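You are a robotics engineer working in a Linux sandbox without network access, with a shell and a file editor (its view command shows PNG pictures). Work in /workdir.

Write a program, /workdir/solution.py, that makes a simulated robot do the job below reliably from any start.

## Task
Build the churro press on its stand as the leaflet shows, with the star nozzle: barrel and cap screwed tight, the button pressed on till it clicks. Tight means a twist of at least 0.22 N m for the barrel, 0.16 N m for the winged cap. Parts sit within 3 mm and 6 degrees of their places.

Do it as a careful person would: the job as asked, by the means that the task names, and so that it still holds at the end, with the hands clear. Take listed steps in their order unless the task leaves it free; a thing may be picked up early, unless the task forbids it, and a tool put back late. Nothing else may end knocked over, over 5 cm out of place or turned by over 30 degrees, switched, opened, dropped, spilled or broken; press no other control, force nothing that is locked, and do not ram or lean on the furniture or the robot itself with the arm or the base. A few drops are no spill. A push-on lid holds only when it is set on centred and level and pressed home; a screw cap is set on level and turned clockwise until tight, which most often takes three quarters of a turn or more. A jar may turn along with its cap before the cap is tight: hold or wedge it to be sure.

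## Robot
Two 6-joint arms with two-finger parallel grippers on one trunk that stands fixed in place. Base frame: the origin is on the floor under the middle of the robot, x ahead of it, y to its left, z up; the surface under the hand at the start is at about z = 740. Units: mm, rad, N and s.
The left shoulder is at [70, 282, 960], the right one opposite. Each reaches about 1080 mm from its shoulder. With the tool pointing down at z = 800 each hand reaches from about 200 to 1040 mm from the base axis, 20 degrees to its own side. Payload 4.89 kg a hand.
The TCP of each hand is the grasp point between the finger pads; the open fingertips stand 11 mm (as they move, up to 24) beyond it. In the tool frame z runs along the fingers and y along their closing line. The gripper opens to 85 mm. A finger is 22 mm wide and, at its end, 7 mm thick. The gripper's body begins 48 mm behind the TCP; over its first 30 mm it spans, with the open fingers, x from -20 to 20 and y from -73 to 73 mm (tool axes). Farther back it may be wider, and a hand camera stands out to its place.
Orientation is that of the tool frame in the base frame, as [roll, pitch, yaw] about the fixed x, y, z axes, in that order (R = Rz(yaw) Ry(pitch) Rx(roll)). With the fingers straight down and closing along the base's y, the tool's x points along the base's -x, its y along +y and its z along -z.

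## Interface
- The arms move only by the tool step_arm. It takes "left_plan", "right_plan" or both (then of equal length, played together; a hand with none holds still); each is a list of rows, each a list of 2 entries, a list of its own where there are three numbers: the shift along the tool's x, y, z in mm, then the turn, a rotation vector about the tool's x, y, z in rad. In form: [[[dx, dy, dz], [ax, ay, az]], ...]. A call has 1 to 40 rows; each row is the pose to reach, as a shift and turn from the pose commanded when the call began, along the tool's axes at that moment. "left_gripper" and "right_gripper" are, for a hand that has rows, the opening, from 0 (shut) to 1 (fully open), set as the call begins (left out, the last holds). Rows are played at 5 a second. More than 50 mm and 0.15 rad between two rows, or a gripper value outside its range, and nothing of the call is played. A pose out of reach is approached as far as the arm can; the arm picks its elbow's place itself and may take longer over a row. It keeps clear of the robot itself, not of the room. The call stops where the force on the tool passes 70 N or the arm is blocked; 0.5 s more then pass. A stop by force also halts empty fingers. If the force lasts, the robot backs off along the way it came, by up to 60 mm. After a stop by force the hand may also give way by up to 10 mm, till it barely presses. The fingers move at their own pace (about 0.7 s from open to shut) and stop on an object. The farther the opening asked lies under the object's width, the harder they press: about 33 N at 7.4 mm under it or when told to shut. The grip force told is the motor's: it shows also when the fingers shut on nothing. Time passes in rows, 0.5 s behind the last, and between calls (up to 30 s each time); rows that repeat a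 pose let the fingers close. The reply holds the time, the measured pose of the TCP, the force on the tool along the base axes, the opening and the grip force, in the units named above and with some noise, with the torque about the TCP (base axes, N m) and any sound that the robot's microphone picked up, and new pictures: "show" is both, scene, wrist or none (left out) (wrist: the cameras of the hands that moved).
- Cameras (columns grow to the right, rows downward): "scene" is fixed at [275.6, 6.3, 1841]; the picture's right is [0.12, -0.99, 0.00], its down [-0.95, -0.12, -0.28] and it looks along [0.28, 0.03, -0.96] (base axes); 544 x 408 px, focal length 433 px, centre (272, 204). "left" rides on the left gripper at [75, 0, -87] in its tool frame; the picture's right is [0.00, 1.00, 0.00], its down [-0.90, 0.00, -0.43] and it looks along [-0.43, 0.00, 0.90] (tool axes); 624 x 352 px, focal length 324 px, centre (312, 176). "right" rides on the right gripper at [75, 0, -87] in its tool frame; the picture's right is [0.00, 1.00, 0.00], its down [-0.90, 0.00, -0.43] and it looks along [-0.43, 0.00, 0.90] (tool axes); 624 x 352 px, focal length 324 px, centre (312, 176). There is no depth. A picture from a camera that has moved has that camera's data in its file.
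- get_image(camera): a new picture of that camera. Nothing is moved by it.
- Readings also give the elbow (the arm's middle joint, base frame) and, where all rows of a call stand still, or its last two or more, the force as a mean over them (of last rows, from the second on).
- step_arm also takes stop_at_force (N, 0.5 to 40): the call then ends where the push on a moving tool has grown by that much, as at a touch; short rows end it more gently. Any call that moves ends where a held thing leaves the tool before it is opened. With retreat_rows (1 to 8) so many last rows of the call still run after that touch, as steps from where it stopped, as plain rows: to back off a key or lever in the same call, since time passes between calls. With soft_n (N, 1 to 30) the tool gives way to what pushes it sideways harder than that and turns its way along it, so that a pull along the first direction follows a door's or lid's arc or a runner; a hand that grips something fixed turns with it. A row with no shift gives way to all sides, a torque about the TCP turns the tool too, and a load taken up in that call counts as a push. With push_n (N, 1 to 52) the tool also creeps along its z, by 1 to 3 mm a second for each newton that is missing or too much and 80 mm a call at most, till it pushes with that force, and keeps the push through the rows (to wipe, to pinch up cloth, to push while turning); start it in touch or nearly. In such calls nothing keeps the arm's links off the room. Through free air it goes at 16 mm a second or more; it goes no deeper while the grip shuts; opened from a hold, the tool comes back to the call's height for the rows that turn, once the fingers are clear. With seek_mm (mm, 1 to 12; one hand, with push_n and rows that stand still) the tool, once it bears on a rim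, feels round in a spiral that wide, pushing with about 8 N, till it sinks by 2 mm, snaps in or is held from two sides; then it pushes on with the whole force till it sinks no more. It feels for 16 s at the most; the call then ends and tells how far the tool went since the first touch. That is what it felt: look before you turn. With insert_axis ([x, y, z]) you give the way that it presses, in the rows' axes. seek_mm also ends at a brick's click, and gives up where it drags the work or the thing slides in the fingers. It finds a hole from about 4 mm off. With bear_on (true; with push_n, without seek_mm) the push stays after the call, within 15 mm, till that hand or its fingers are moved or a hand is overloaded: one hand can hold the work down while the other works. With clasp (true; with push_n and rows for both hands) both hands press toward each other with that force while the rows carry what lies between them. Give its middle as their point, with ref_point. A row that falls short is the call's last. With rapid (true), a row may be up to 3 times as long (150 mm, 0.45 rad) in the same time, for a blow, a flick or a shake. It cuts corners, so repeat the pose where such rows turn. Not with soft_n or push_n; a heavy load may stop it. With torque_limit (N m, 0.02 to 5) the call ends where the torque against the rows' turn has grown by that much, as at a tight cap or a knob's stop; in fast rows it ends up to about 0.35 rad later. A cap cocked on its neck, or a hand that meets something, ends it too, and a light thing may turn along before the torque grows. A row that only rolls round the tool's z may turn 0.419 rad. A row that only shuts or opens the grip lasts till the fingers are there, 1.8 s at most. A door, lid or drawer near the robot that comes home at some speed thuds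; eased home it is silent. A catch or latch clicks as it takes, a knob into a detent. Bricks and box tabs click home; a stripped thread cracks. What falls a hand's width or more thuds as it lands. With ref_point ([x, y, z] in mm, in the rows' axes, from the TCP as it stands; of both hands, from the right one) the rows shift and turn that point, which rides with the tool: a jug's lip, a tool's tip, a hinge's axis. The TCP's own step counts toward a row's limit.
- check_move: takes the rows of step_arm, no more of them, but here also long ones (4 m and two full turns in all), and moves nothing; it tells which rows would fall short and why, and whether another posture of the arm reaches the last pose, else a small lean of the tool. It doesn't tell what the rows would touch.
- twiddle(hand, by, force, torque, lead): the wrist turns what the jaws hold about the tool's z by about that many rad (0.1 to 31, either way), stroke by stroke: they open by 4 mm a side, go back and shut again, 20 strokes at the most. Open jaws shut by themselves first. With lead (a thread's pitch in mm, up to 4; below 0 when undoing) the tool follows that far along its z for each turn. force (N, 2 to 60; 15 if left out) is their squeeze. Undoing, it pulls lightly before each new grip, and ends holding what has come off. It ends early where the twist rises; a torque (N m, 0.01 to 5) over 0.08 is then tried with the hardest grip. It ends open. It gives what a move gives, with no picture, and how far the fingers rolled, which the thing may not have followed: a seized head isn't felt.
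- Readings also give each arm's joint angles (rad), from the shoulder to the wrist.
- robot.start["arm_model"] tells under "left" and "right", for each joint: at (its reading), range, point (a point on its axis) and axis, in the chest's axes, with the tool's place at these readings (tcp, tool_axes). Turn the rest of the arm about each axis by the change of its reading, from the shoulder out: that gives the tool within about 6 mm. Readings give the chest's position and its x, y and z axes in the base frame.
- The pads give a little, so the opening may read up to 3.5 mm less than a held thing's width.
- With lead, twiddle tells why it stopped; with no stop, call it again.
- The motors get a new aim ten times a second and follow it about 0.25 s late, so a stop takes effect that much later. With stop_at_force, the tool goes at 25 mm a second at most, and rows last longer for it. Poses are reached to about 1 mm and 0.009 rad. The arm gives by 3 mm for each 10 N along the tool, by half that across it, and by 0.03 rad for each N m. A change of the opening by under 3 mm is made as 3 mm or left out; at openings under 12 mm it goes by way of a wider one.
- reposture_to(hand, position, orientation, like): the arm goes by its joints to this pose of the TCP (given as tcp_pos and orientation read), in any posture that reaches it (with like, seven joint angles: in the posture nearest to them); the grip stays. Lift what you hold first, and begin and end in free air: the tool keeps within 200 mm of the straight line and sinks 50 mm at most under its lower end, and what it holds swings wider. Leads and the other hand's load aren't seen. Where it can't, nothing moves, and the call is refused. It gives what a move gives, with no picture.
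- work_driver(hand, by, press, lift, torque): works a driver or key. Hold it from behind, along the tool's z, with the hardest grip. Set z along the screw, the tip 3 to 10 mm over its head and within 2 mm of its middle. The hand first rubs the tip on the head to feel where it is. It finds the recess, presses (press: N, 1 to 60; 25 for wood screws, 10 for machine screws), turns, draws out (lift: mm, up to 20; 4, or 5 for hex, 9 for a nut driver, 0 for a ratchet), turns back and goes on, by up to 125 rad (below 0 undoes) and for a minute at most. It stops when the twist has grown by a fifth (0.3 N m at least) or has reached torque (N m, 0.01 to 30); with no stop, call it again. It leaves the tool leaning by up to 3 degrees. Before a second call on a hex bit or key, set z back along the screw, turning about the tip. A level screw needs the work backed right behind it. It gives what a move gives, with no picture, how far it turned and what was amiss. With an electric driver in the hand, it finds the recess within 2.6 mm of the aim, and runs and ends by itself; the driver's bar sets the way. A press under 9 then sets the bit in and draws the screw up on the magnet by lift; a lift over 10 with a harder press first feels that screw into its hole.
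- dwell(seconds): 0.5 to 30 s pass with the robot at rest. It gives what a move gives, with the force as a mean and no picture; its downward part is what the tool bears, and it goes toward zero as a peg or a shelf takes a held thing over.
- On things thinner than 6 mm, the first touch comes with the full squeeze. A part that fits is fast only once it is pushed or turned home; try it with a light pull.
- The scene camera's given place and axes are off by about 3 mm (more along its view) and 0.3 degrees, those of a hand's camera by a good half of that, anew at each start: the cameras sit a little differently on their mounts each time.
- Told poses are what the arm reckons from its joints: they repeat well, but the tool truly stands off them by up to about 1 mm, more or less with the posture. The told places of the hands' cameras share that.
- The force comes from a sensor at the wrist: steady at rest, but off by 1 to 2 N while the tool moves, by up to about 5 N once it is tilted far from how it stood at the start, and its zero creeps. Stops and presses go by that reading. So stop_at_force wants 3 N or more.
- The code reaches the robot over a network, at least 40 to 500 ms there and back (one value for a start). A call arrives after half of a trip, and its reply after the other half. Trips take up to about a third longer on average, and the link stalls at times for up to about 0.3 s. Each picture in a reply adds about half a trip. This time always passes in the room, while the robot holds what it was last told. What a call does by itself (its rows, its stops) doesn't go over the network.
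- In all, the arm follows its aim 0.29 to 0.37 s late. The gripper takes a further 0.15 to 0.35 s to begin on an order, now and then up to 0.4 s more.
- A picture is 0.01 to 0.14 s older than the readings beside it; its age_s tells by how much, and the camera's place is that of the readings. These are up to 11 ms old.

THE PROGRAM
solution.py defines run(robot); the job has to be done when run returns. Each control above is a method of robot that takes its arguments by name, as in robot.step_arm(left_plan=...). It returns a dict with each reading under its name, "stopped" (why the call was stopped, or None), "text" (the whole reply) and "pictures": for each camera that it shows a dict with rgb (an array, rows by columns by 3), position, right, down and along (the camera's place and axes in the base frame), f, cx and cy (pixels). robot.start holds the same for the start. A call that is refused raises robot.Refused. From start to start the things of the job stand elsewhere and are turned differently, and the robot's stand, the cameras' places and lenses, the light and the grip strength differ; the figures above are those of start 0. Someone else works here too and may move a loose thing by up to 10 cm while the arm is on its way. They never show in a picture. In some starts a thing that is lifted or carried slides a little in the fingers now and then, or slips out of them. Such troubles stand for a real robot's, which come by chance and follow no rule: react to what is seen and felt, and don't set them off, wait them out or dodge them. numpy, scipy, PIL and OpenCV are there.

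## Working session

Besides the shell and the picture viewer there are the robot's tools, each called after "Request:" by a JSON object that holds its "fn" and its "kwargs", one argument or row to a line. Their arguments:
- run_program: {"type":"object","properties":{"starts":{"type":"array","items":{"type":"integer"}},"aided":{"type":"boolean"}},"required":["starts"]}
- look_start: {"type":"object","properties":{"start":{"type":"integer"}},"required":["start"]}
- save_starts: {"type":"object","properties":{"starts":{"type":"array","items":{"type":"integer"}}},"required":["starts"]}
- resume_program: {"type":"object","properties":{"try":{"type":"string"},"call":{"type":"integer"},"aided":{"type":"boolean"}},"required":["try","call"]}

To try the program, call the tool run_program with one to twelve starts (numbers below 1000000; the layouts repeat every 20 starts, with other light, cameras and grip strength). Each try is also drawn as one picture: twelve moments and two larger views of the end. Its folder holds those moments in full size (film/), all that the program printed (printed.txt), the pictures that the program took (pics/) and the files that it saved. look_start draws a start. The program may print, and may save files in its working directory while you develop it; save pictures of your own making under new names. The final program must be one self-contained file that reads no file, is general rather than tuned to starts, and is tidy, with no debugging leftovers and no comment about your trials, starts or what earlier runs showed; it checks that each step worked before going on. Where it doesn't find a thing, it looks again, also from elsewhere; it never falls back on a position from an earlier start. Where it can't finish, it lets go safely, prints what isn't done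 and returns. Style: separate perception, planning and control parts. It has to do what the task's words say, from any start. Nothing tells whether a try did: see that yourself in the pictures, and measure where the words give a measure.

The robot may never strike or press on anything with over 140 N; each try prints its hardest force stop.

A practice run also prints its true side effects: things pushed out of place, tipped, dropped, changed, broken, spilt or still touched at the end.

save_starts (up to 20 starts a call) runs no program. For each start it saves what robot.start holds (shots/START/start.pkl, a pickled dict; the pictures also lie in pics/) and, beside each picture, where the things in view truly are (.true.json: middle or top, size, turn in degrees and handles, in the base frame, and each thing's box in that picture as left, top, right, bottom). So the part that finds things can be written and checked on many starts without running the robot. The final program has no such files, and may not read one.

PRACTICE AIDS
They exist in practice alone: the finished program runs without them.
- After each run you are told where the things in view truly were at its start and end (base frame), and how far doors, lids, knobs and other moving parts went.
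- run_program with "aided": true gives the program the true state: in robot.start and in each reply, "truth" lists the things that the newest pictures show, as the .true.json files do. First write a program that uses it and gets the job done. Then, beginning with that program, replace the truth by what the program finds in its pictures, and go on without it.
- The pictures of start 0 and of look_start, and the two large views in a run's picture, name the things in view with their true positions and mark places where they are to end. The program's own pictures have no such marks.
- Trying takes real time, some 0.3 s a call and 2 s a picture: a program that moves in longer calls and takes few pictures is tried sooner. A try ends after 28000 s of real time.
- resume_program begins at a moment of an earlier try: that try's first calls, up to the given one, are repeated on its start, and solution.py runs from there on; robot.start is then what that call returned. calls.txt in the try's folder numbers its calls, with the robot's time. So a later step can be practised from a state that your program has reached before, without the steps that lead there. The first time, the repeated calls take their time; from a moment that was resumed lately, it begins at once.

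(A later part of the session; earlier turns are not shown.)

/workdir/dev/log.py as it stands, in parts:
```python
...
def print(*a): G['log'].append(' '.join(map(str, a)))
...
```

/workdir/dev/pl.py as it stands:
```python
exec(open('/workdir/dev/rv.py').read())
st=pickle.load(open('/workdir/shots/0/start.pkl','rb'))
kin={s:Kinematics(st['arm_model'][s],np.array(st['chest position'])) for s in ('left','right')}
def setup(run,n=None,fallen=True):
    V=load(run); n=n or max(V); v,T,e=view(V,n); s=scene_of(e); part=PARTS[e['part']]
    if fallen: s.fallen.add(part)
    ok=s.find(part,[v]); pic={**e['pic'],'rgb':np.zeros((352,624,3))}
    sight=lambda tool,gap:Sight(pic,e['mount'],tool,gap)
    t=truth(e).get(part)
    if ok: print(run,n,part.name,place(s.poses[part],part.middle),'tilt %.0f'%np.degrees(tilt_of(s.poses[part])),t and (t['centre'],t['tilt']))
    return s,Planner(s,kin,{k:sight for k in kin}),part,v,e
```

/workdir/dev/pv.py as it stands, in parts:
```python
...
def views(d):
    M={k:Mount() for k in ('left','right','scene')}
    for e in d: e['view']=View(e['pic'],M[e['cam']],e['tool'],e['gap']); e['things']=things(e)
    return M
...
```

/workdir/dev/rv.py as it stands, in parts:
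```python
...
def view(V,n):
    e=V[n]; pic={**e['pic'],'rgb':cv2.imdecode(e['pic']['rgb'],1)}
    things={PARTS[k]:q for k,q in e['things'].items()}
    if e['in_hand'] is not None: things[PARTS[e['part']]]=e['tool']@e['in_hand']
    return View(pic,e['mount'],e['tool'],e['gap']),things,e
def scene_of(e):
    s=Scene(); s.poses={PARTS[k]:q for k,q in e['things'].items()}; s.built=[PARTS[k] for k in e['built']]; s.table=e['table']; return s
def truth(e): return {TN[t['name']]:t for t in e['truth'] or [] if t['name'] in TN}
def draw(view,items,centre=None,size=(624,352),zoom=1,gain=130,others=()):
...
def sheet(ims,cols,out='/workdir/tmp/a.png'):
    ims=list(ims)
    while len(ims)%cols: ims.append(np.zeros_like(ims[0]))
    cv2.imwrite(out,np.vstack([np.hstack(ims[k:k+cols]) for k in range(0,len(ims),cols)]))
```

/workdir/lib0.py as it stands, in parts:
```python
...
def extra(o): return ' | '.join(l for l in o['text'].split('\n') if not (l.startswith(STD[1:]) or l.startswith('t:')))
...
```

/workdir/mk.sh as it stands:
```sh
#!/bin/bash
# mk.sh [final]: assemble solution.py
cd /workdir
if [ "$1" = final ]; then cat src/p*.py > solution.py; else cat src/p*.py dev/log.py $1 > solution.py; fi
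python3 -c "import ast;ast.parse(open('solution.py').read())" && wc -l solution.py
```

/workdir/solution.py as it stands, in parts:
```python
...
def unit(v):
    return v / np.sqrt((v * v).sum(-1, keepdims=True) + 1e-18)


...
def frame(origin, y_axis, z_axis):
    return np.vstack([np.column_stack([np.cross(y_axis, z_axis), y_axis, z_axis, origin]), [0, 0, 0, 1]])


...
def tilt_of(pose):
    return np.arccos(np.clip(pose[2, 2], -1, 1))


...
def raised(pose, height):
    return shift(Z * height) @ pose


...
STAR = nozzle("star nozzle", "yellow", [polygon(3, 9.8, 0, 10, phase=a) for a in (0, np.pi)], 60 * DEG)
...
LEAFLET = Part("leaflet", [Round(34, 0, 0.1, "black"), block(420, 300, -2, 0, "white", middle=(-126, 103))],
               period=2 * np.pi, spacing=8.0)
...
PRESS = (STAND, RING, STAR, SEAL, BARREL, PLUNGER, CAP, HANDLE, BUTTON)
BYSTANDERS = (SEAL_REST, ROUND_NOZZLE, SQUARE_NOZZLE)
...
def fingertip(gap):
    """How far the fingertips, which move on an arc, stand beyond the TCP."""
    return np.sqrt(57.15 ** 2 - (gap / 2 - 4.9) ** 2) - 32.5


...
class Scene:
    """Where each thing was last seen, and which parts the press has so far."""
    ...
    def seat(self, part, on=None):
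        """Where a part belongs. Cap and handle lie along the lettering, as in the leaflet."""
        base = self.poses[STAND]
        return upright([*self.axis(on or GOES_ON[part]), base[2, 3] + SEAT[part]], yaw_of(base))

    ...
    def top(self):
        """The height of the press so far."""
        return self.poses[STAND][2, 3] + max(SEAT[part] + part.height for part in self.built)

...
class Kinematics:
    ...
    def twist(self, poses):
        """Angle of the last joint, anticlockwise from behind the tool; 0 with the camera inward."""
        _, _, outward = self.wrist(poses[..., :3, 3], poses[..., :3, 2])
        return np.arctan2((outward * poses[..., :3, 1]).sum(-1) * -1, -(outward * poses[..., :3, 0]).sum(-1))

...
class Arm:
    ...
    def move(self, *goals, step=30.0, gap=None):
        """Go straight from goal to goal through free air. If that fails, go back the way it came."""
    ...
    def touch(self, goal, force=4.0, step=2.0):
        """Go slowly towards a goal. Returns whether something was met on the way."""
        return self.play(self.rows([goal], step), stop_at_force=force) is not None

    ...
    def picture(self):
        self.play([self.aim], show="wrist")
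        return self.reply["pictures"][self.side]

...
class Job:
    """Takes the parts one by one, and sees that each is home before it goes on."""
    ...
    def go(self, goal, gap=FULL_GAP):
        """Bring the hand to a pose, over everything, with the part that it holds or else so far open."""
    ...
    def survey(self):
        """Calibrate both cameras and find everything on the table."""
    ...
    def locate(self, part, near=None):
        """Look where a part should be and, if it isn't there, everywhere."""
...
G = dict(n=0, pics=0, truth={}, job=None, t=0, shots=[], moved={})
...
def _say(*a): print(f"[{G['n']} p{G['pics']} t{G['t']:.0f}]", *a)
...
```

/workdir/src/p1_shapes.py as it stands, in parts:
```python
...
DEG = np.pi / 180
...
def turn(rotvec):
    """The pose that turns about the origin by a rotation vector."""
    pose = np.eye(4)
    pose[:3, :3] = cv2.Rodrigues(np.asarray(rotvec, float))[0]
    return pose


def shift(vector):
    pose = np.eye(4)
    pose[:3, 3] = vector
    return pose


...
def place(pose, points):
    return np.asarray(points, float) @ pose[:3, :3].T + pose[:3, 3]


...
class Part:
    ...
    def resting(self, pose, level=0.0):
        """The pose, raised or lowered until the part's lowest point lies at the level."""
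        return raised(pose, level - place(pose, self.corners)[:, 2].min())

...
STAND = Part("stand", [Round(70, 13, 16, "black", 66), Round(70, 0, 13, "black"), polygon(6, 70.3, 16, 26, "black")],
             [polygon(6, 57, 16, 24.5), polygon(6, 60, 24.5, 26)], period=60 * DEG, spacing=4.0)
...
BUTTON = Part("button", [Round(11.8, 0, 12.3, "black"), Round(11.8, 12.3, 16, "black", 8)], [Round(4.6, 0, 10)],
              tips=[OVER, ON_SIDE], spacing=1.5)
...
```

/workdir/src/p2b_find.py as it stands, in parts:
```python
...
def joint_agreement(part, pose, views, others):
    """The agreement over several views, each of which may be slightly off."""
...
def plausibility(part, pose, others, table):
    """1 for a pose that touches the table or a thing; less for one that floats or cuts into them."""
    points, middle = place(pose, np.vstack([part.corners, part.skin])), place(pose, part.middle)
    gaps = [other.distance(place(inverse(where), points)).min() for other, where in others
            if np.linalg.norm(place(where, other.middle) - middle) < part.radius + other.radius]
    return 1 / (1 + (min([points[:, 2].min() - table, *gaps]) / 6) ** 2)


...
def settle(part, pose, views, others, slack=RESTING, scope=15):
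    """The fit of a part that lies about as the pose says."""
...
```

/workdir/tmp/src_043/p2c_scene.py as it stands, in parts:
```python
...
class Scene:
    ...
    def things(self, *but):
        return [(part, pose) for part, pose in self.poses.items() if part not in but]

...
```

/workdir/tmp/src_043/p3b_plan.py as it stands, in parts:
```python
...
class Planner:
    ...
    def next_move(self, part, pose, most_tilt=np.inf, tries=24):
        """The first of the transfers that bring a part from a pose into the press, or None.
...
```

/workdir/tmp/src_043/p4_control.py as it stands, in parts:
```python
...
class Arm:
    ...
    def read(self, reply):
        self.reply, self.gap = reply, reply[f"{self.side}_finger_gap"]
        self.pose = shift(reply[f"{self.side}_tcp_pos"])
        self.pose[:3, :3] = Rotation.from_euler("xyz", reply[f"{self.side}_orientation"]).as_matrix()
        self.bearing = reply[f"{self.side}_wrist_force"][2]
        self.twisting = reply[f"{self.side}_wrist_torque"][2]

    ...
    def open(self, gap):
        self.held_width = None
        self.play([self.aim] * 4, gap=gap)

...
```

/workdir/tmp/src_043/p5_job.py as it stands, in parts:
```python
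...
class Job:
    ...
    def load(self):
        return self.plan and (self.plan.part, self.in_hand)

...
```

Request:
{"fn": "run_program", "kwargs": {
  "starts": [72,73,74,75,76,77,78,79,80,81,82,83],
  "aided": true
}}

```text
start 72: the program ran to its end; ended at 729 s after 367 calls; force stops 0; side effects: none; picture: runs/043_start72/film.png
truly, at the start (base frame, mm): churro press stand middle [691.0, 10.0, 753.0], turned -90.0 degrees; nozzle ring middle [540.0, 173.0, 754.0], turned -83.0 degrees; star nozzle middle [463.0, 258.0, 745.0], turned 58.0 degrees; white seal middle [629.0, 316.0, 754.0], turned -62.0 degrees; plunger middle [704.0, -167.0, 837.0], turned 171.0 degrees; wooden handle middle [571.0, -114.0, 748.0], turned -73.0 degrees; barrel middle [895.0, 4.0, 764.0], turned -89.0 degrees; winged cap middle [926.0, -167.0, 749.0], turned -82.0 degrees; black button middle [534.0, -226.0, 748.0], turned -85.0 degrees; seal rest middle [629.0, 316.0, 746.0], turned -62.0 degrees; round nozzle middle [670.0, 210.0, 745.0], turned -90.0 degrees; square nozzle middle [750.0, 255.0, 745.0], turned -90.0 degrees; leaflet middle [913.0, 350.0, 873.0], turned -84.0 degrees
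truly, at the end (base frame, mm): churro press stand middle [690.0, 10.0, 753.0], turned -90.0 degrees; nozzle ring middle [691.0, 10.0, 770.0], turned -91.0 degrees; star nozzle middle [691.0, 10.0, 765.0], turned 41.0 degrees; white seal middle [691.0, 11.0, 772.0], turned -102.0 degrees; plunger middle [691.0, 10.0, 872.0], turned -176.0 degrees; wooden handle middle [690.0, 10.0, 951.0], turned -87.0 degrees; barrel middle [691.0, 10.0, 840.0], turned -75.0 degrees; winged cap middle [691.0, 10.0, 902.0], turned -86.0 degrees; black button middle [691.0, 10.0, 967.0], turned -60.0 degrees
[367 p60 t729] END built 9 cpu 35

start 73: the program ran to its end; ended at 838 s after 399 calls; force stops 0; side effects: none; picture: runs/043_start73/film.png
truly, at the start (base frame, mm): churro press stand middle [789.0, 124.0, 753.0], turned 7.0 degrees; nozzle ring middle [778.0, 420.0, 754.0], turned -147.0 degrees; star nozzle middle [513.0, 193.0, 745.0], turned 130.0 degrees; white seal middle [574.0, 294.0, 754.0], turned -75.0 degrees; plunger middle [583.0, -73.0, 837.0], turned 143.0 degrees; wooden handle middle [814.0, -315.0, 748.0], turned 142.0 degrees; barrel middle [956.0, 28.0, 764.0], turned 178.0 degrees; winged cap middle [773.0, -57.0, 749.0], turned 159.0 degrees; black button middle [909.0, -150.0, 748.0], turned -94.0 degrees; seal rest middle [574.0, 294.0, 746.0], turned -75.0 degrees; round nozzle middle [770.0, 260.0, 745.0], turned -90.0 degrees; square nozzle middle [850.0, 305.0, 745.0], turned -90.0 degrees
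truly, at the end (base frame, mm): churro press stand middle [789.0, 124.0, 753.0], turned 7.0 degrees; nozzle ring middle [789.0, 124.0, 770.0], turned -175.0 degrees; wooden handle middle [790.0, 123.0, 951.0], turned -174.0 degrees; barrel middle [789.0, 124.0, 840.0], turned -172.0 degrees; winged cap middle [789.0, 124.0, 902.0], turned -173.0 degrees; black button middle [789.0, 124.0, 967.0], turned -82.0 degrees; seal rest middle [574.0, 293.0, 746.0], turned -75.0 degrees
[399 p74 t838] END built 9 cpu 46

start 74: the program ran to its end; ended at 948 s after 414 calls; force stops 0; side effects: none; picture: runs/043_start74/film.png
truly, at the start (base frame, mm): churro press stand middle [841.0, 41.0, 753.0], turned -99.0 degrees; nozzle ring middle [638.0, -86.0, 754.0], turned -104.0 degrees; star nozzle middle [500.0, 143.0, 745.0], turned -14.0 degrees; white seal middle [633.0, 220.0, 754.0], turned -59.0 degrees; plunger middle [943.0, -92.0, 837.0], turned -80.0 degrees; wooden handle middle [613.0, 122.0, 748.0], turned -59.0 degrees; barrel middle [673.0, -367.0, 764.0], turned -116.0 degrees; winged cap middle [806.0, -170.0, 749.0], turned -22.0 degrees; black button middle [620.0, -221.0, 748.0], turned 133.0 degrees; seal rest middle [633.0, 220.0, 746.0], turned -59.0 degrees; round nozzle middle [770.0, 160.0, 745.0], turned -90.0 degrees
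truly, at the end (base frame, mm): churro press stand middle [802.0, 41.0, 753.0], turned -99.0 degrees; nozzle ring middle [802.0, 41.0, 770.0], turned -101.0 degrees; plunger middle [802.0, 41.0, 872.0], turned -66.0 degrees; wooden handle middle [802.0, 41.0, 951.0], turned -99.0 degrees; barrel middle [802.0, 41.0, 840.0], turned -69.0 degrees; winged cap middle [802.0, 41.0, 902.0], turned -99.0 degrees; black button middle [802.0, 41.0, 967.0], turned 158.0 degrees
[414 p73 t948] END built 9 cpu 45

start 75: the program ran to its end; ended at 803 s after 383 calls; force stops 0; side effects: none; picture: runs/043_start75/film.png
truly, at the start (base frame, mm): churro press stand middle [555.0, 68.0, 753.0], turned 17.0 degrees; nozzle ring middle [475.0, 233.0, 754.0], turned 94.0 degrees; star nozzle middle [794.0, 158.0, 745.0], turned -24.0 degrees; white seal middle [535.0, 317.0, 754.0], turned -125.0 degrees; plunger middle [802.0, -122.0, 837.0], turned 108.0 degrees; wooden handle middle [780.0, -269.0, 748.0], turned -66.0 degrees; barrel middle [458.0, -170.0, 764.0], turned 88.0 degrees; winged cap middle [691.0, 96.0, 749.0], turned 93.0 degrees; black button middle [377.0, -196.0, 748.0], turned 67.0 degrees; seal rest middle [535.0, 317.0, 746.0], turned -125.0 degrees; round nozzle middle [670.0, 210.0, 745.0], turned -90.0 degrees; square nozzle middle [750.0, 255.0, 745.0], turned -90.0 degrees; leaflet middle [966.0, 364.0, 873.0], turned -82.0 degrees
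truly, at the end (base frame, mm): churro press stand middle [555.0, 68.0, 753.0], turned 16.0 degrees; nozzle ring middle [555.0, 68.0, 770.0], turned 75.0 degrees; wooden handle middle [556.0, 68.0, 951.0], turned 15.0 degrees; barrel middle [555.0, 68.0, 840.0], turned 82.0 degrees; winged cap middle [555.0, 68.0, 902.0], turned -162.0 degrees; black button middle [555.0, 68.0, 967.0], turned 79.0 degrees; seal rest middle [536.0, 317.0, 746.0], turned -124.0 degrees
wooden handle: it slipped out of the fingers
wooden handle: it slipped out of the fingers
[383 p71 t803] END built 9 cpu 41

start 76: the program ran to its end; ended at 765 s after 367 calls; force stops 0; side effects: none; picture: runs/043_start76/film.png
truly, at the start (base frame, mm): churro press stand middle [638.0, 78.0, 753.0], turned -9.0 degrees; nozzle ring middle [658.0, 229.0, 754.0], turned 140.0 degrees; star nozzle middle [818.0, 111.0, 745.0], turned -148.0 degrees; white seal middle [721.0, 366.0, 754.0], turned -121.0 degrees; plunger middle [859.0, 12.0, 837.0], turned -115.0 degrees; wooden handle middle [574.0, -128.0, 748.0], turned -72.0 degrees; barrel middle [682.0, -288.0, 764.0], turned 53.0 degrees; winged cap middle [953.0, -174.0, 749.0], turned 68.0 degrees; black button middle [869.0, -313.0, 748.0], turned 131.0 degrees; round nozzle middle [770.0, 210.0, 745.0], turned -90.0 degrees; seal rest middle [721.0, 366.0, 746.0], turned -121.0 degrees; square nozzle middle [850.0, 255.0, 745.0], turned -90.0 degrees
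truly, at the end (base frame, mm): churro press stand middle [638.0, 78.0, 753.0], turned -9.0 degrees; nozzle ring middle [638.0, 78.0, 770.0], turned 109.0 degrees; plunger middle [639.0, 78.0, 872.0], turned -126.0 degrees; wooden handle middle [639.0, 78.0, 951.0], turned -10.0 degrees; barrel middle [638.0, 78.0, 840.0], turned 50.0 degrees; winged cap middle [638.0, 78.0, 902.0], turned -9.0 degrees; black button middle [639.0, 78.0, 967.0], turned 161.0 degrees
[367 p64 t765] END built 9 cpu 37

start 77: the program ran to its end; ended at 733 s after 333 calls; force stops 0; side effects: none; picture: runs/043_start77/film.png
truly, at the start (base frame, mm): churro press stand middle [669.0, -57.0, 753.0], turned -16.0 degrees; nozzle ring middle [427.0, 135.0, 754.0], turned 49.0 degrees; star nozzle middle [578.0, 141.0, 745.0], turned 102.0 degrees; white seal middle [588.0, 218.0, 754.0], turned -120.0 degrees; plunger middle [371.0, -207.0, 837.0], turned -144.0 degrees; wooden handle middle [629.0, -408.0, 748.0], turned -169.0 degrees; barrel middle [654.0, -277.0, 764.0], turned -125.0 degrees; winged cap middle [513.0, -143.0, 749.0], turned -119.0 degrees; black button middle [840.0, -219.0, 748.0], turned -109.0 degrees; seal rest middle [588.0, 218.0, 746.0], turned -120.0 degrees; round nozzle middle [670.0, 210.0, 745.0], turned -90.0 degrees; square nozzle middle [750.0, 255.0, 745.0], turned -90.0 degrees
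truly, at the end (base frame, mm): churro press stand middle [669.0, -57.0, 753.0], turned -16.0 degrees; nozzle ring middle [669.0, -57.0, 770.0], turned 42.0 degrees; star nozzle middle [669.0, -57.0, 765.0], turned 87.0 degrees; white seal middle [669.0, -57.0, 772.0], turned -155.0 degrees; plunger middle [669.0, -57.0, 872.0], turned -146.0 degrees; wooden handle middle [670.0, -57.0, 951.0], turned 163.0 degrees; barrel middle [669.0, -57.0, 840.0], turned -104.0 degrees; winged cap middle [669.0, -57.0, 902.0], turned 166.0 degrees; black button middle [669.0, -57.0, 967.0], turned -100.0 degrees
[333 p60 t733] END built 9 cpu 33

start 78: the program ran to its end; ended at 697 s after 333 calls; force stops 0; side effects: none; picture: runs/043_start78/film.png
truly, at the start (base frame, mm): churro press stand middle [598.0, -16.0, 753.0], turned -65.0 degrees; nozzle ring middle [647.0, 184.0, 754.0], turned -17.0 degrees; star nozzle middle [764.0, 332.0, 745.0], turned 75.0 degrees; white seal middle [645.0, 293.0, 754.0], turned -98.0 degrees; plunger middle [568.0, -203.0, 837.0], turned -55.0 degrees; wooden handle middle [883.0, -71.0, 748.0], turned 148.0 degrees; barrel middle [654.0, -343.0, 764.0], turned -25.0 degrees; winged cap middle [797.0, 59.0, 749.0], turned 44.0 degrees; black button middle [649.0, -154.0, 748.0], turned 97.0 degrees; round nozzle middle [720.0, 210.0, 745.0], turned -90.0 degrees; seal rest middle [645.0, 293.0, 746.0], turned -98.0 degrees; square nozzle middle [800.0, 255.0, 745.0], turned -90.0 degrees
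truly, at the end (base frame, mm): churro press stand middle [598.0, -16.0, 753.0], turned -66.0 degrees; nozzle ring middle [598.0, -16.0, 770.0], turned -7.0 degrees; plunger middle [597.0, -16.0, 872.0], turned -42.0 degrees; wooden handle middle [597.0, -15.0, 951.0], turned 114.0 degrees; barrel middle [598.0, -16.0, 840.0], turned -5.0 degrees; winged cap middle [598.0, -16.0, 902.0], turned -63.0 degrees; black button middle [597.0, -16.0, 967.0], turned 117.0 degrees
[333 p60 t697] END built 9 cpu 35

start 79: the program ran to its end; ended at 823 s after 327 calls; force stops 0; side effects: none; picture: runs/043_start79/film.png
truly, at the start (base frame, mm): churro press stand middle [673.0, 108.0, 753.0], turned 75.0 degrees; nozzle ring middle [609.0, 272.0, 754.0], turned -121.0 degrees; star nozzle middle [790.0, 402.0, 745.0], turned -84.0 degrees; white seal middle [608.0, 364.0, 754.0], turned -115.0 degrees; plunger middle [911.0, 48.0, 837.0], turned -117.0 degrees; wooden handle middle [897.0, -208.0, 748.0], turned 109.0 degrees; barrel middle [695.0, -73.0, 764.0], turned -55.0 degrees; winged cap middle [462.0, 8.0, 749.0], turned 54.0 degrees; black button middle [758.0, -243.0, 748.0], turned 46.0 degrees; seal rest middle [608.0, 364.0, 746.0], turned -115.0 degrees; round nozzle middle [720.0, 260.0, 745.0], turned -90.0 degrees; square nozzle middle [800.0, 305.0, 745.0], turned -90.0 degrees; leaflet middle [1000.0, 357.0, 873.0], turned -102.0 degrees
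truly, at the end (base frame, mm): churro press stand middle [673.0, 108.0, 753.0], turned 75.0 degrees; nozzle ring middle [673.0, 108.0, 770.0], turned -107.0 degrees; plunger middle [673.0, 108.0, 872.0], turned -119.0 degrees; wooden handle middle [673.0, 108.0, 951.0], turned 75.0 degrees; barrel middle [673.0, 108.0, 840.0], turned -30.0 degrees; winged cap middle [673.0, 108.0, 902.0], turned 74.0 degrees; black button middle [673.0, 108.0, 967.0], turned 69.0 degrees
[327 p60 t822] END built 9 cpu 34

start 80: the program ran to its end; ended at 735 s after 335 calls; force stops 0; side effects: none; picture: runs/043_start80/film.png
truly, at the start (base frame, mm): churro press stand middle [457.0, 86.0, 753.0], turned -74.0 degrees; nozzle ring middle [615.0, 151.0, 754.0], turned 43.0 degrees; star nozzle middle [799.0, 263.0, 745.0], turned -174.0 degrees; white seal middle [594.0, 417.0, 754.0], turned -84.0 degrees; plunger middle [781.0, -221.0, 837.0], turned -64.0 degrees; wooden handle middle [694.0, 170.0, 748.0], turned 80.0 degrees; barrel middle [814.0, -47.0, 764.0], turned -142.0 degrees; winged cap middle [607.0, -256.0, 749.0], turned -64.0 degrees; black button middle [653.0, 61.0, 748.0], turned 1.0 degrees; round nozzle middle [670.0, 310.0, 745.0], turned -90.0 degrees; square nozzle middle [750.0, 355.0, 745.0], turned -90.0 degrees; seal rest middle [594.0, 417.0, 746.0], turned -84.0 degrees; leaflet middle [954.0, 301.0, 873.0], turned -87.0 degrees
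truly, at the end (base frame, mm): churro press stand middle [457.0, 86.0, 753.0], turned -74.0 degrees; nozzle ring middle [457.0, 86.0, 770.0], turned 44.0 degrees; plunger middle [458.0, 86.0, 872.0], turned -37.0 degrees; wooden handle middle [458.0, 87.0, 951.0], turned 107.0 degrees; barrel middle [457.0, 86.0, 840.0], turned -117.0 degrees; winged cap middle [457.0, 86.0, 902.0], turned -73.0 degrees; black button middle [457.0, 86.0, 967.0], turned -5.0 degrees; seal rest middle [595.0, 417.0, 746.0], turned -84.0 degrees
[335 p62 t735] END built 9 cpu 39

start 81: the program ran to its end; ended at 746 s after 366 calls; force stops 0; side effects: none; picture: runs/043_start81/film.png
truly, at the start (base frame, mm): churro press stand middle [507.0, 128.0, 753.0], turned 154.0 degrees; nozzle ring middle [693.0, -64.0, 754.0], turned 78.0 degrees; star nozzle middle [669.0, 109.0, 745.0], turned -66.0 degrees; white seal middle [602.0, 294.0, 754.0], turned -55.0 degrees; plunger middle [463.0, -238.0, 837.0], turned 65.0 degrees; wooden handle middle [533.0, -401.0, 748.0], turned -175.0 degrees; barrel middle [585.0, -213.0, 764.0], turned -64.0 degrees; winged cap middle [446.0, -43.0, 749.0], turned 101.0 degrees; black button middle [607.0, -7.0, 748.0], turned -83.0 degrees; round nozzle middle [670.0, 210.0, 745.0], turned -90.0 degrees; seal rest middle [602.0, 294.0, 746.0], turned -55.0 degrees; square nozzle middle [750.0, 255.0, 745.0], turned -90.0 degrees; leaflet middle [947.0, 365.0, 873.0], turned -79.0 degrees
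truly, at the end (base frame, mm): churro press stand middle [507.0, 128.0, 753.0], turned 154.0 degrees; nozzle ring middle [507.0, 128.0, 770.0], turned 92.0 degrees; star nozzle middle [507.0, 128.0, 765.0], turned -76.0 degrees; white seal middle [507.0, 130.0, 772.0], turned -93.0 degrees; wooden handle middle [507.0, 128.0, 951.0], turned 156.0 degrees; barrel middle [507.0, 128.0, 840.0], turned -12.0 degrees; winged cap middle [507.0, 128.0, 902.0], turned 154.0 degrees; black button middle [507.0, 128.0, 967.0], turned -56.0 degrees
[366 p60 t746] END built 9 cpu 37

start 82: the program ran to its end; ended at 697 s after 337 calls; force stops 0; side effects: none; picture: runs/043_start82/film.png
truly, at the start (base frame, mm): churro press stand middle [491.0, 169.0, 753.0], turned -101.0 degrees; nozzle ring middle [727.0, 77.0, 754.0], turned 65.0 degrees; star nozzle middle [662.0, 215.0, 745.0], turned -18.0 degrees; white seal middle [588.0, 453.0, 754.0], turned -119.0 degrees; plunger middle [752.0, -66.0, 837.0], turned 3.0 degrees; wooden handle middle [584.0, -237.0, 748.0], turned -32.0 degrees; barrel middle [450.0, -74.0, 764.0], turned 121.0 degrees; winged cap middle [647.0, -50.0, 749.0], turned -49.0 degrees; black button middle [475.0, -222.0, 748.0], turned 176.0 degrees; round nozzle middle [670.0, 310.0, 745.0], turned -90.0 degrees; square nozzle middle [750.0, 355.0, 745.0], turned -90.0 degrees; seal rest middle [588.0, 453.0, 746.0], turned -119.0 degrees; leaflet middle [950.0, 331.0, 873.0], turned -88.0 degrees
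truly, at the end (base frame, mm): churro press stand middle [491.0, 169.0, 753.0], turned -101.0 degrees; nozzle ring middle [491.0, 169.0, 770.0], turned 77.0 degrees; star nozzle middle [491.0, 169.0, 765.0], turned -29.0 degrees; white seal middle [490.0, 171.0, 772.0], turned -165.0 degrees; wooden handle middle [491.0, 169.0, 951.0], turned 78.0 degrees; barrel middle [491.0, 169.0, 840.0], turned 78.0 degrees; winged cap middle [491.0, 169.0, 902.0], turned 79.0 degrees; black button middle [490.0, 170.0, 967.0], turned -155.0 degrees; seal rest middle [588.0, 452.0, 746.0], turned -120.0 degrees
button: it slipped out of the fingers
[337 p64 t697] END built 9 cpu 40

start 83: the program ran to its end; ended at 751 s after 344 calls; force stops 0; side effects: none; picture: runs/043_start83/film.png
truly, at the start (base frame, mm): churro press stand middle [700.0, 70.0, 753.0], turned -90.0 degrees; nozzle ring middle [804.0, 205.0, 754.0], turned -152.0 degrees; star nozzle middle [506.0, 114.0, 745.0], turned -64.0 degrees; white seal middle [518.0, 349.0, 754.0], turned -130.0 degrees; plunger middle [637.0, -200.0, 837.0], turned 65.0 degrees; wooden handle middle [854.0, -17.0, 748.0], turned 86.0 degrees; barrel middle [556.0, -45.0, 764.0], turned 67.0 degrees; winged cap middle [674.0, -91.0, 749.0], turned 87.0 degrees; black button middle [592.0, -340.0, 748.0], turned 134.0 degrees; seal rest middle [518.0, 349.0, 746.0], turned -130.0 degrees; round nozzle middle [720.0, 260.0, 745.0], turned -90.0 degrees
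truly, at the end (base frame, mm): churro press stand middle [700.0, 70.0, 753.0], turned -90.0 degrees; nozzle ring middle [700.0, 70.0, 770.0], turned -152.0 degrees; plunger middle [700.0, 70.0, 872.0], turned 82.0 degrees; wooden handle middle [701.0, 70.0, 951.0], turned 90.0 degrees; barrel middle [700.0, 70.0, 840.0], turned 31.0 degrees; winged cap middle [700.0, 70.0, 902.0], turned 90.0 degrees; black button middle [700.0, 70.0, 967.0], turned 175.0 degrees; seal rest middle [518.0, 348.0, 746.0], turned -130.0 degrees
[344 p63 t751] END built 9 cpu 39
```

```bash
cd /workdir && python3 dev/st.py 043 | cut -c1-260; python3 dev/st.py 040_start58 | cut -c1-900;  python3 dev/st.py 042_start65 | cut -c1-900; cat > dev/t26.py <<'E'
exec(open('/workdir/dev/pl.py').read())
ims=[]
for run in ('040_start58','042_start65'):
    s,pl,part,v,e=setup(run)
    c=place(s.poses[part],part.middle); print(c-s.poses[STAND][:3,3], max(load(run)))
    ims.append(cv2.resize(draw(v,[(part,s.poses[part])],c,140,3,others=s.things(part)),(420,420)))
sheet(ims,2)
E
python3 dev/t26.py
```

```text
043_start72 ring@p13:seek | t729 END built 9 cpu 35 
043_start73 t838 END built 9 cpu 46 
043_start74 ring@p13:OTHER MOVED stand [802.0, 41.0, 769.0] [802.0, 41.0, 753.0] | ring@p17:seek | t948 END built 9 cpu 45 
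043_start75 ring@p13:seek | handle@p51:! stopped in row 8 (right hand): the held thing left the tool   | "wooden handle: it slipped out of the fingers" | handle@p55:! stopped in row 6 (right hand): the held thing left the tool   | "wooden handle: it slipped ou
043_start76 t765 END built 9 cpu 37 
043_start77 t733 END built 9 cpu 33 
043_start78 t697 END built 9 cpu 35 
043_start79 t822 END built 9 cpu 34 
043_start80 t735 END built 9 cpu 39 
043_start81 t746 END built 9 cpu 37 
043_start82 button@p57:! stopped in row 8 (right hand): the held thing left the tool   | "button: it slipped out of the fingers" | t697 END built 9 cpu 40 
043_start83 t751 END built 9 cpu 39 
040_start58 nozzle@p17:! DEV DROP 21 22 at [21.1 -7.3 65. ] | "star nozzle: dev drop" | "star nozzle: no way was found to take it" | "Stopped, because the star nozzle couldn't be put in place. Not done: star nozzle" | t319 END built 2 cpu 111 
042_start65 ring@p11:! DEV DROP 3 11 at [-51.7 108.2  30.6] | "nozzle ring: dev drop" | ring@p12:OTHER MOVED stand [650.0, 18.0, 753.0] [592.0, 48.0, 753.0] | ring@p12:review STRAYED ['stand'] 0.8s | ring@p13:review STRAYED ['stand'] 0.6s | seal@p28:! DEV DROP 12 15 at [ 51.5 -23.4  66.2] | "seal: dev drop" | "seal: no way was found to take it" | "Stopped, because the seal couldn't be put in place. Not done: seal, barrel, plun" | t392 END built 3 cpu 102 
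040_start58 45 star nozzle [600.44 -17.39 775.71] tilt 43 ([600.0, -17.0, 776.0], 46)
[ 3.06 -1.47 36.32] 45
042_start65 56 seal [642.28  27.26 759.39] tilt 22 ([642.0, 28.0, 762.0], 21)
[ 50.75 -20.71  19.59] 56
```

View /workdir/tmp/a.png

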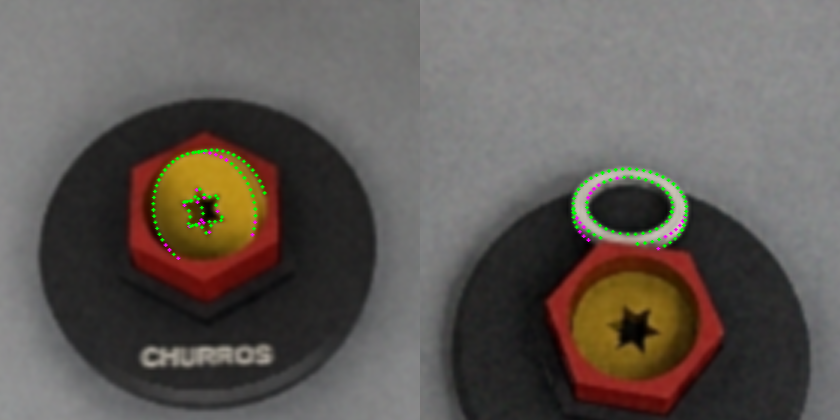

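```bash
cd /workdir && cat > dev/t27.py <<'E'
exec(open('/workdir/dev/pl.py').read())
for run in ('040_start58','042_start65'):
    s,pl,part,v,e=setup(run)
    t=time.time(); p=pl.next_move(part,s.poses[part]); print(p and (p.side,p.hold,p.into_press),time.time()-t)
    pose=s.poses[part]; pose[2,3]+=truth(e)[part]['centre'][2]-place(pose,part.middle)[2]
    t=time.time(); p=pl.next_move(part,pose); print(p and (p.side,p.hold,p.into_press),time.time()-t)
    print(plausibility(part,pose,s.things(part),740))
E
python3 dev/t27.py; grep -n "" runs/040_start58/calls.txt | sed -n '52,66p' | cut -c1-150; grep -n "DEV DROP" -A6 runs/040_start58/log.txt | cut -c1-150
```

```text
040_start58 45 star nozzle [600.44 -17.39 775.71] tilt 43 ([600.0, -17.0, 776.0], 46)
None 2.0486984252929688
None 0.48824024200439453
0.942152149405636
042_start65 56 seal [642.28  27.26 759.39] tilt 22 ([642.0, 28.0, 762.0], 21)
('left', Hold(width=8.8, spot=(0, 18.3, 5), bite=2.5, swing=45, step=15, phase=0, by_faces=False, play=7.2, lean=62, roll=30), False) 0.6122746467590332
('right', Hold(width=8.8, spot=(0, 18.3, 5), bite=4, swing=0, step=15, phase=0, by_faces=False, play=7.2, lean=62, roll=17), True) 0.05296969413757324
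0.9991045394654134
52:52 122.9 s step_arm
53:53 123.9 s step_arm
54:54 129.3 s step_arm
55:55 130.3 s step_arm
56:56 131.9 s step_arm
57:57 133.0 s step_arm
58:58 135.7 s dwell
59:59 136.7 s step_arm
60:60 141.2 s step_arm
61:61 142.2 s step_arm
62:62 151.3 s step_arm
63:63 152.3 s step_arm
64:64 156.9 s step_arm
65:65 157.9 s step_arm
66:66 162.8 s step_arm
22:[55 p17 t130]   ! DEV DROP 21 22 at [21.1 -7.3 65. ]
23-star nozzle: dev drop
24-[61 p18 t142]  find star nozzle True 0.43 err[-0.1 -0.1 -1.6] tilt40/46 1.4s
25-[61 p18 t142]  plan None 2.6s
26-[65 p19 t158]  find star nozzle True 0.54 err[ 0.8  0.3 -1.6] tilt40/46 1.6s
27-[65 p19 t158]  plan None 0.7s
28-star nozzle: no way was found to take it
```

```bash
cd /workdir && cat > dev/mkboot.py <<'E'
# mkboot.py RUN n [extra.py] -> solution.py that resumes with the scene as it was at view n
import sys,glob,pickle,numpy as np,os,base64
run,n=sys.argv[1],int(sys.argv[2]); V=pickle.load(open(glob.glob(f'/workdir/runs/{run}/views.pkl')[0],'rb')); e=V[n]
st=pickle.load(open('/workdir/shots/0/start.pkl','rb'))
side=lambda v:'left' if v['tool'][1,3]>0 else 'right'
ks=sorted(V)[:6]; first={side(V[k]):V[k] for k in ks}
D=dict(model=st['arm_model'],things={k:q.tolist() for k,q in e['things'].items()},built=e['built'],part=e['part'],
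  mounts={s:v['mount'].tolist() for s,v in first.items()},cams={s:{k:float(v['pic'][k]) for k in ('f','cx','cy')} for s,v in first.items()},
  side=min(first,key=lambda s:np.abs(first[s]['mount']-e['mount']).sum()))
src=f'''
BOOT = {D!r}
_PN = {{p.name: p for p in (*PRESS, *BYSTANDERS, LEAFLET)}}
told_mount = lambda picture, tool: np.array(picture['mount'])
def _survey(s):
    s.scene.poses = {{_PN[k]: np.array(q) for k, q in BOOT['things'].items()}}
    s.scene.built = [_PN[k] for k in BOOT['built']]; s.arm = s.arms[BOOT['side']]; s.scene.fallen.add(_PN[BOOT['part']])
Job.survey = _survey
_work3, _bi = Job.work, Scene.build_in
Job.work = lambda s, part, *a: part.name in BOOT['built'] or _work3(s, part, *a)
Scene.build_in = lambda s, part: part.name in BOOT['built'] or _bi(s, part)
_run3 = run
def run(robot):
    class R:
        start = {{'arm_model': BOOT['model'], **robot.start, 'pictures': {{s: dict(rgb=np.zeros((352, 624, 3)), mount=BOOT['mounts'][s], **BOOT['cams'][s]) for s in BOOT['cams']}}}}
        def __getattr__(s, k): return getattr(robot, k)
    _run3(R())
'''
open('/workdir/tmp/boot.py','w').write(src)
os.system('cd /workdir && ./mk.sh "tmp/boot.py %s"'%' '.join(sys.argv[3:]))
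E
cat > tmp/poke.py <<'E'

def _build(s):
    s.survey(); G['part'] = STAR; arm = s.arm
    s.locate(STAR)
    for k in range(3):
        pose = s.scene.poses[STAR]
        pts = place(pose, STAR.corners); top = pts[np.argmax(pts[:, 2])]; mid = place(pose, STAR.middle)
        out = unit((top - mid) * [1, 1, 0]); axis = s.scene.seat(STAR)[:3, 3]
        spot = axis + out * 12; spot[2] = top[2] + 8 + fingertip(0)
        tools = [frame(spot, sg * out, -Z) for sg in (1, -1)]
        tool = min(tools, key=lambda t: abs(arm.kinematics.twist(t)))
        s.go(raised(tool, 20)); arm.open(0); arm.move(tool)
        met = arm.touch(raised(tool, -8 - top[2] + 771), force=12)
        _say('poke', met, place(arm.pose, Z * fingertip(0)), arm.reply[arm.side + '_wrist_force'])
        arm.move(raised(tool, 20)); arm.open(85)
        s.locate(STAR)
        if tilt_of(s.scene.poses[STAR]) < 0.1: break
Job.build = _build
E
python3 dev/mkboot.py 040_start58 19 tmp/poke.py
```

```text
1978 solution.py
```

Request:
{"fn": "resume_program", "kwargs": {
  "try": "040_start58",
  "call": 61,
  "aided": true
}}

```text
start 58: the program ran to its end; ended at 175 s after 12 calls; force stops 1, the hardest at 70 N; side effects: none; picture: runs/044_start58/film.png
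truly, at the start (base frame, mm): churro press stand middle [598.0, -16.0, 753.0], turned -65.0 degrees; nozzle ring middle [647.0, 184.0, 754.0], turned -17.0 degrees; star nozzle middle [764.0, 332.0, 745.0], turned 75.0 degrees; white seal middle [645.0, 293.0, 754.0], turned -98.0 degrees; plunger middle [568.0, -203.0, 837.0], turned -55.0 degrees; wooden handle middle [883.0, -71.0, 748.0], turned 148.0 degrees; barrel middle [654.0, -343.0, 764.0], turned -25.0 degrees; winged cap middle [797.0, 59.0, 749.0], turned 44.0 degrees; black button middle [649.0, -154.0, 748.0], turned 97.0 degrees; round nozzle middle [720.0, 210.0, 745.0], turned -90.0 degrees; seal rest middle [645.0, 293.0, 746.0], turned -98.0 degrees; square nozzle middle [800.0, 255.0, 745.0], turned -90.0 degrees; leaflet middle [957.0, 366.0, 873.0], turned -86.0 degrees
truly, at the end (base frame, mm): churro press stand middle [598.0, -16.0, 753.0], turned -65.0 degrees; nozzle ring middle [598.0, -16.0, 770.0], turned -5.0 degrees; star nozzle middle [600.0, -17.0, 775.0], turned 35.0 degrees; white seal middle [645.0, 293.0, 754.0], turned -98.0 degrees; plunger middle [568.0, -203.0, 837.0], turned -55.0 degrees; wooden handle middle [883.0, -71.0, 748.0], turned 148.0 degrees; barrel middle [654.0, -343.0, 764.0], turned -25.0 degrees; winged cap middle [797.0, 59.0, 749.0], turned 44.0 degrees; black button middle [649.0, -154.0, 748.0], turned 97.0 degrees; round nozzle middle [720.0, 210.0, 745.0], turned -90.0 degrees; seal rest middle [645.0, 293.0, 746.0], turned -98.0 degrees
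Stopped, because the arm didn't get where it was sent: it fell short. Not done: star nozzle, seal, barrel, plu
[12 p1 t175] END built 2 cpu 3
```

```bash
cd /workdir && cut -c1-330 runs/044_start58/log.txt; tail -14 runs/044_start58/calls.txt | cut -c1-120 | tr '\n' ';'
```

```text
[2 p1 t148]  find star nozzle True 0.60 err[ 0.4 -0.4  0.2] tilt44/46 1.4s
[6 p1 t160]  ! approach stopped [-0.4  0.3 18.4] [-0.9  0.4  1.9] stopped in row 12 (right hand): the force on the tool change
[6 p1 t160] poke True [608.3 -19.  789.4] [-0.9, 0.4, 1.9]
[10 p1 t169]   ! stopped in row 3 (right hand): the force on the tool passed its limit at 70 N (the readings are from after the stop)  
[10 p1 t169] SHORT right goal [ 516.2  -80.1 1030. ] [   0.    0. -100.] twist 14.0 at [ 516.3  -82.3 1020.1] q [ 24.2  11.6   0.   95.1 105.3  93.2 -11.7] elbow [135.0, -379.1, 1376.0] | stops so far: 1, the hardest at 70 N / stopped in row 3 (right hand): the force on the tool passed its limit at 70 N (the readings are from af
Stopped, because the arm didn't get where it was sent: it fell short. Not done: star nozzle, seal, barrel, plunger, winged cap, wooden handle, button
[12 p1 t175] END built 2 cpu 3 
60 141.2 s step_arm;61 142.2 s step_arm;62 146.9 s step_arm;63 147.9 s step_arm;64 153.6 s step_arm;65 156.3 s step_arm;66 157.3 s step_arm;67 160.4 s step_arm;68 161.6 s step_arm;69 164.1 s step_arm;70 168.1 s step_arm;71 169.2 s step_arm;72 170.4 s step_arm;73 174.9 s step_arm;
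```

```bash
cd /workdir && grep -o "'side': '[a-z]*'" tmp/boot.py; grep -n "plan\|==" runs/040_start58/log.txt | head -8 | cut -c1-140; ls runs/044_start58/film | head -20
```

```text
'side': 'right'
2:[19 p8 t41] == stand
3:[19 p8 t41] == nozzle ring
4:[19 p8 t41]  plan ('left', True, 'lean0/0', 'tilt0>0', array([598. , -15.8, 760.3])) 0.1s
6:[23 p9 t62]  plan ('left', True, 'lean0/0', 'tilt0>0', array([598. , -15.8, 760.3])) 0.1s
15:[42 p14 t99] == star nozzle
16:[42 p14 t99]  plan ('left', True, 'lean0/0', 'tilt0>0', array([597.3, -15.9, 788.1])) 0.2s
18:[45 p15 t107]  plan ('left', True, 'lean0/0', 'tilt0>0', array([597.3, -15.9, 788.1])) 0.1s
25:[61 p18 t142]  plan None 2.6s
00_0s.png
01_14s.png
02_25s.png
03_37s.png
04_61s.png
05_73s.png
06_92s.png
07_104s.png
08_119s.png
09_137s.png
10_156s.png
11_175s.png
```

View /workdir/runs/044_start58/film.png

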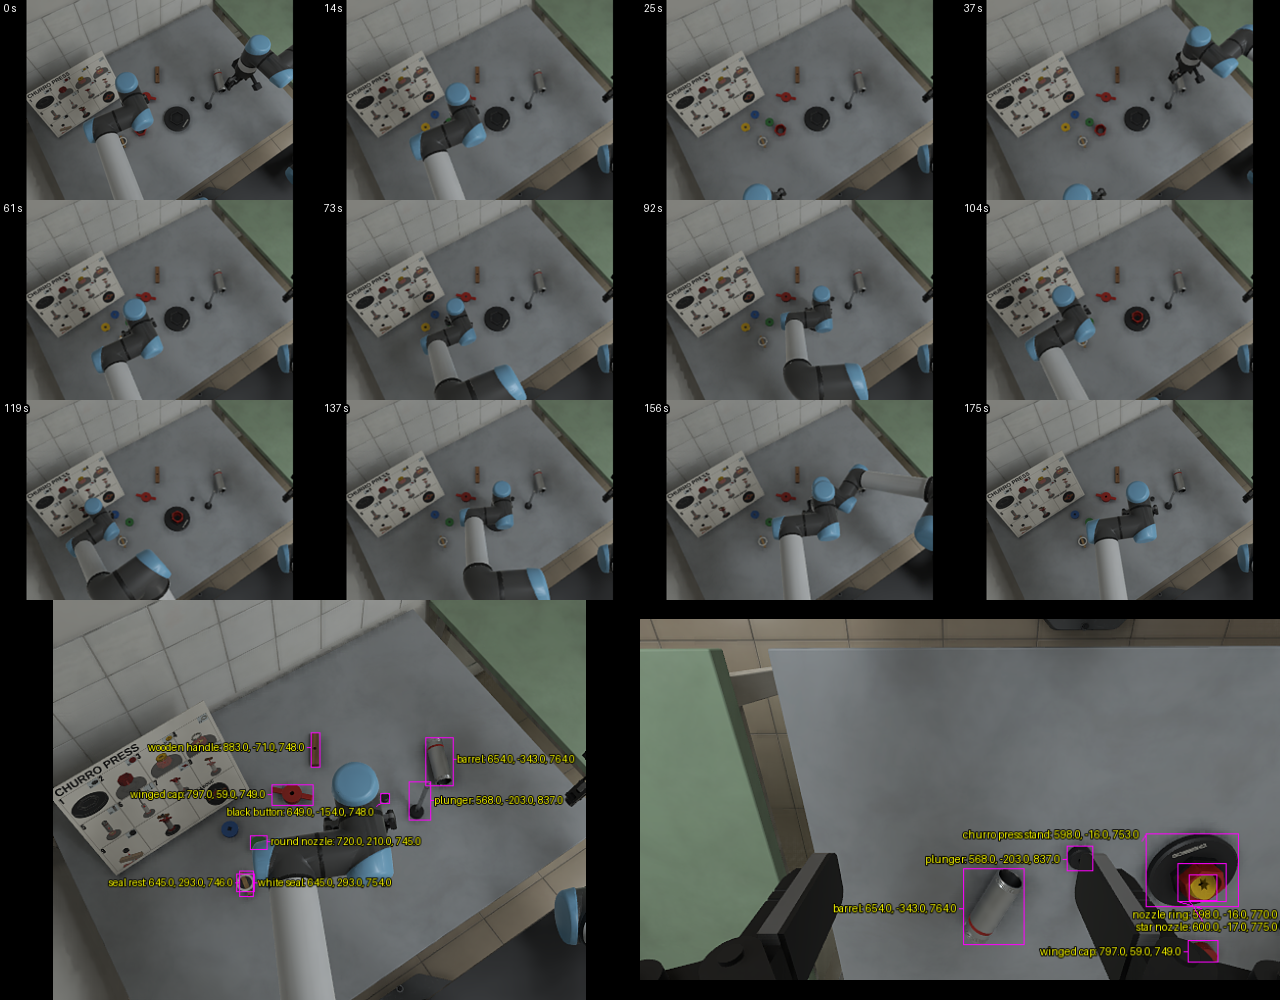

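```bash
cd /workdir && python3 - <<'E'
exec(open('dev/rv.py').read())
V=load('042_start70'); ims=[]
for n in range(67,102):
    if n not in V: continue
    v,T,e=view(V,n); tr=truth(e).get(BUTTON)
    if not tr or e['in_hand'] is not None: continue
    d=np.linalg.norm(v.eye-tr['centre']); z=d/130
    if len(ims)<8 and d<520: print(n,int(d),tr['centre'],tr['tilt']); ims.append(cv2.resize(draw(v,[],np.array(tr['centre']),int(280/z),z,gain=300),(280,280)))
sheet(ims[:4],4)
E
```

```text
68 398 [579.0, -19.0, 764.0] 180
70 475 [579.0, -19.0, 764.0] 180
71 478 [579.0, -19.0, 764.0] 180
74 490 [579.0, -19.0, 764.0] 180
75 494 [579.0, -19.0, 764.0] 180
77 475 [579.0, -19.0, 764.0] 180
78 478 [579.0, -19.0, 764.0] 180
81 489 [579.0, -19.0, 764.0] 180
```

View /workdir/tmp/a.png

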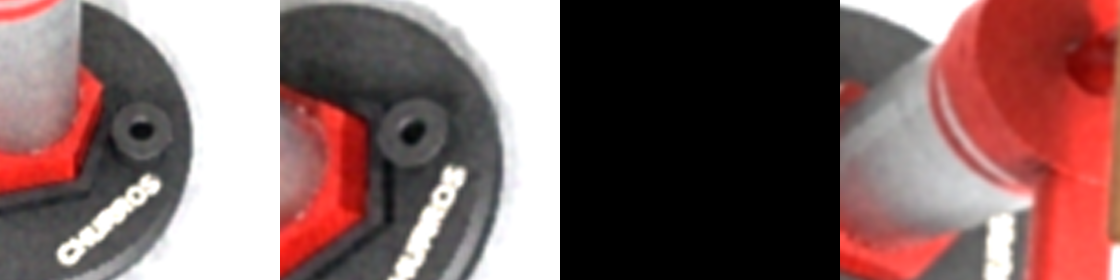

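```bash
cd /workdir && cat > dev/t28.py <<'E'
exec(open('/workdir/dev/rv.py').read())
for run,ns in (('042_start70',(68,70,74,75,77)),('042_start66',(63,64,74,75,76,77,78)),('042_start63',(92,93,94,95,96,100,103))):
  V=load(run)
  for n in ns:
    v,T,e=view(V,n); s=scene_of(e); o=s.things(BUTTON); tr=truth(e).get(BUTTON); t=time.time()
    st=s.poses[STAND]
    g=[BUTTON.resting(st@turn(Z*k*20*DEG)@shift(X*52)@turn(Z*y)@rest@shift(-BUTTON.middle),756) for k in range(18) for rest,y in ((BUTTON.rests[0],0),(BUTTON.rests[1],0))]
    ps=[settle(BUTTON,p,[v],o,scope=9) for p in g]
    r=sorted([(joint_agreement(BUTTON,p,[v],o)*plausibility(BUTTON,p,o,740),k) for k,p in enumerate(ps)])[::-1]
    print(run,n,tr and tr['centre'],[('%.2f'%a,place(ps[k],BUTTON.middle).round(),round(ps[k][2,2])) for a,k in r[:2]],'%.1fs'%(time.time()-t))
E
python3 dev/t28.py
```

```text
042_start70 68 [579.0, -19.0, 764.0] [('0.18', array([581., -19., 764.]), 1), ('0.13', array([576., -31., 764.]), 1)] 0.8s
042_start70 70 [579.0, -19.0, 764.0] [('0.40', array([580., -20., 764.]), -1), ('0.40', array([580., -20., 764.]), -1)] 0.8s
042_start70 74 [579.0, -19.0, 764.0] [('0.13', array([504.,  36., 764.]), 1), ('0.13', array([504.,  33., 764.]), 1)] 0.7s
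042_start70 75 [579.0, -19.0, 764.0] [('0.00', array([603.,  -7., 764.]), -1), ('0.00', array([603.,  -7., 764.]), 1)] 0.1s
042_start70 77 [579.0, -19.0, 764.0] [('0.41', array([579., -20., 764.]), -1), ('0.36', array([580., -19., 764.]), -1)] 0.7s
042_start66 63 [654.0, 167.0, 748.0] [('0.12', array([680., 141., 764.]), 1), ('0.12', array([689., 148., 764.]), 1)] 0.7s
042_start66 64 [654.0, 167.0, 748.0] [('0.10', array([679.,  66., 764.]), 1), ('0.09', array([769., 119., 764.]), 1)] 0.7s
042_start66 74 [646.0, 270.0, 752.0] [('0.12', array([668.,  80., 764.]), 1), ('0.10', array([679., 131., 764.]), 1)] 0.5s
042_start66 75 [646.0, 270.0, 752.0] [('0.12', array([723., 160., 764.]), 1), ('0.12', array([700.,  51., 764.]), 1)] 0.7s
042_start66 76 [646.0, 270.0, 752.0] [('0.12', array([687.,  59., 764.]), 1), ('0.09', array([740., 157., 764.]), 1)] 0.8s
042_start66 77 [646.0, 270.0, 752.0] [('0.12', array([687., 147., 764.]), 1), ('0.12', array([752., 155., 764.]), 1)] 0.8s
042_start66 78 [646.0, 270.0, 752.0] [('0.00', array([700.,  56., 764.]), -1), ('0.00', array([700.,  56., 764.]), 1)] 0.1s
042_start63 92 [1101.0, 771.0, 8.0] [('0.16', array([706., 121., 764.]), 1), ('0.14', array([640.,  54., 764.]), 1)] 0.8s
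042_start63 93 [1101.0, 771.0, 8.0] [('0.00', array([682.,  22., 764.]), -1), ('0.00', array([682.,  22., 764.]), 1)] 0.1s
042_start63 94 [1101.0, 771.0, 8.0] [('0.15', array([654.,  42., 764.]), 1), ('0.12', array([640.,  78., 764.]), 1)] 0.7s
042_start63 95 [1101.0, 771.0, 8.0] [('0.16', array([739., 102., 764.]), 1), ('0.09', array([739.,  98., 764.]), -1)] 0.6s
042_start63 96 [1101.0, 771.0, 8.0] [('0.17', array([734., 107., 764.]), 1), ('0.15', array([707., 129., 764.]), 1)] 0.7s
042_start63 100 [1101.0, 771.0, 8.0] [('0.18', array([645.,  54., 764.]), -1), ('0.16', array([649.,  36., 764.]), 1)] 0.3s
042_start63 103 [1101.0, 771.0, 8.0] [('0.16', array([751.,  87., 764.]), 1), ('0.14', array([648.,  44., 764.]), 1)] 0.8s
```

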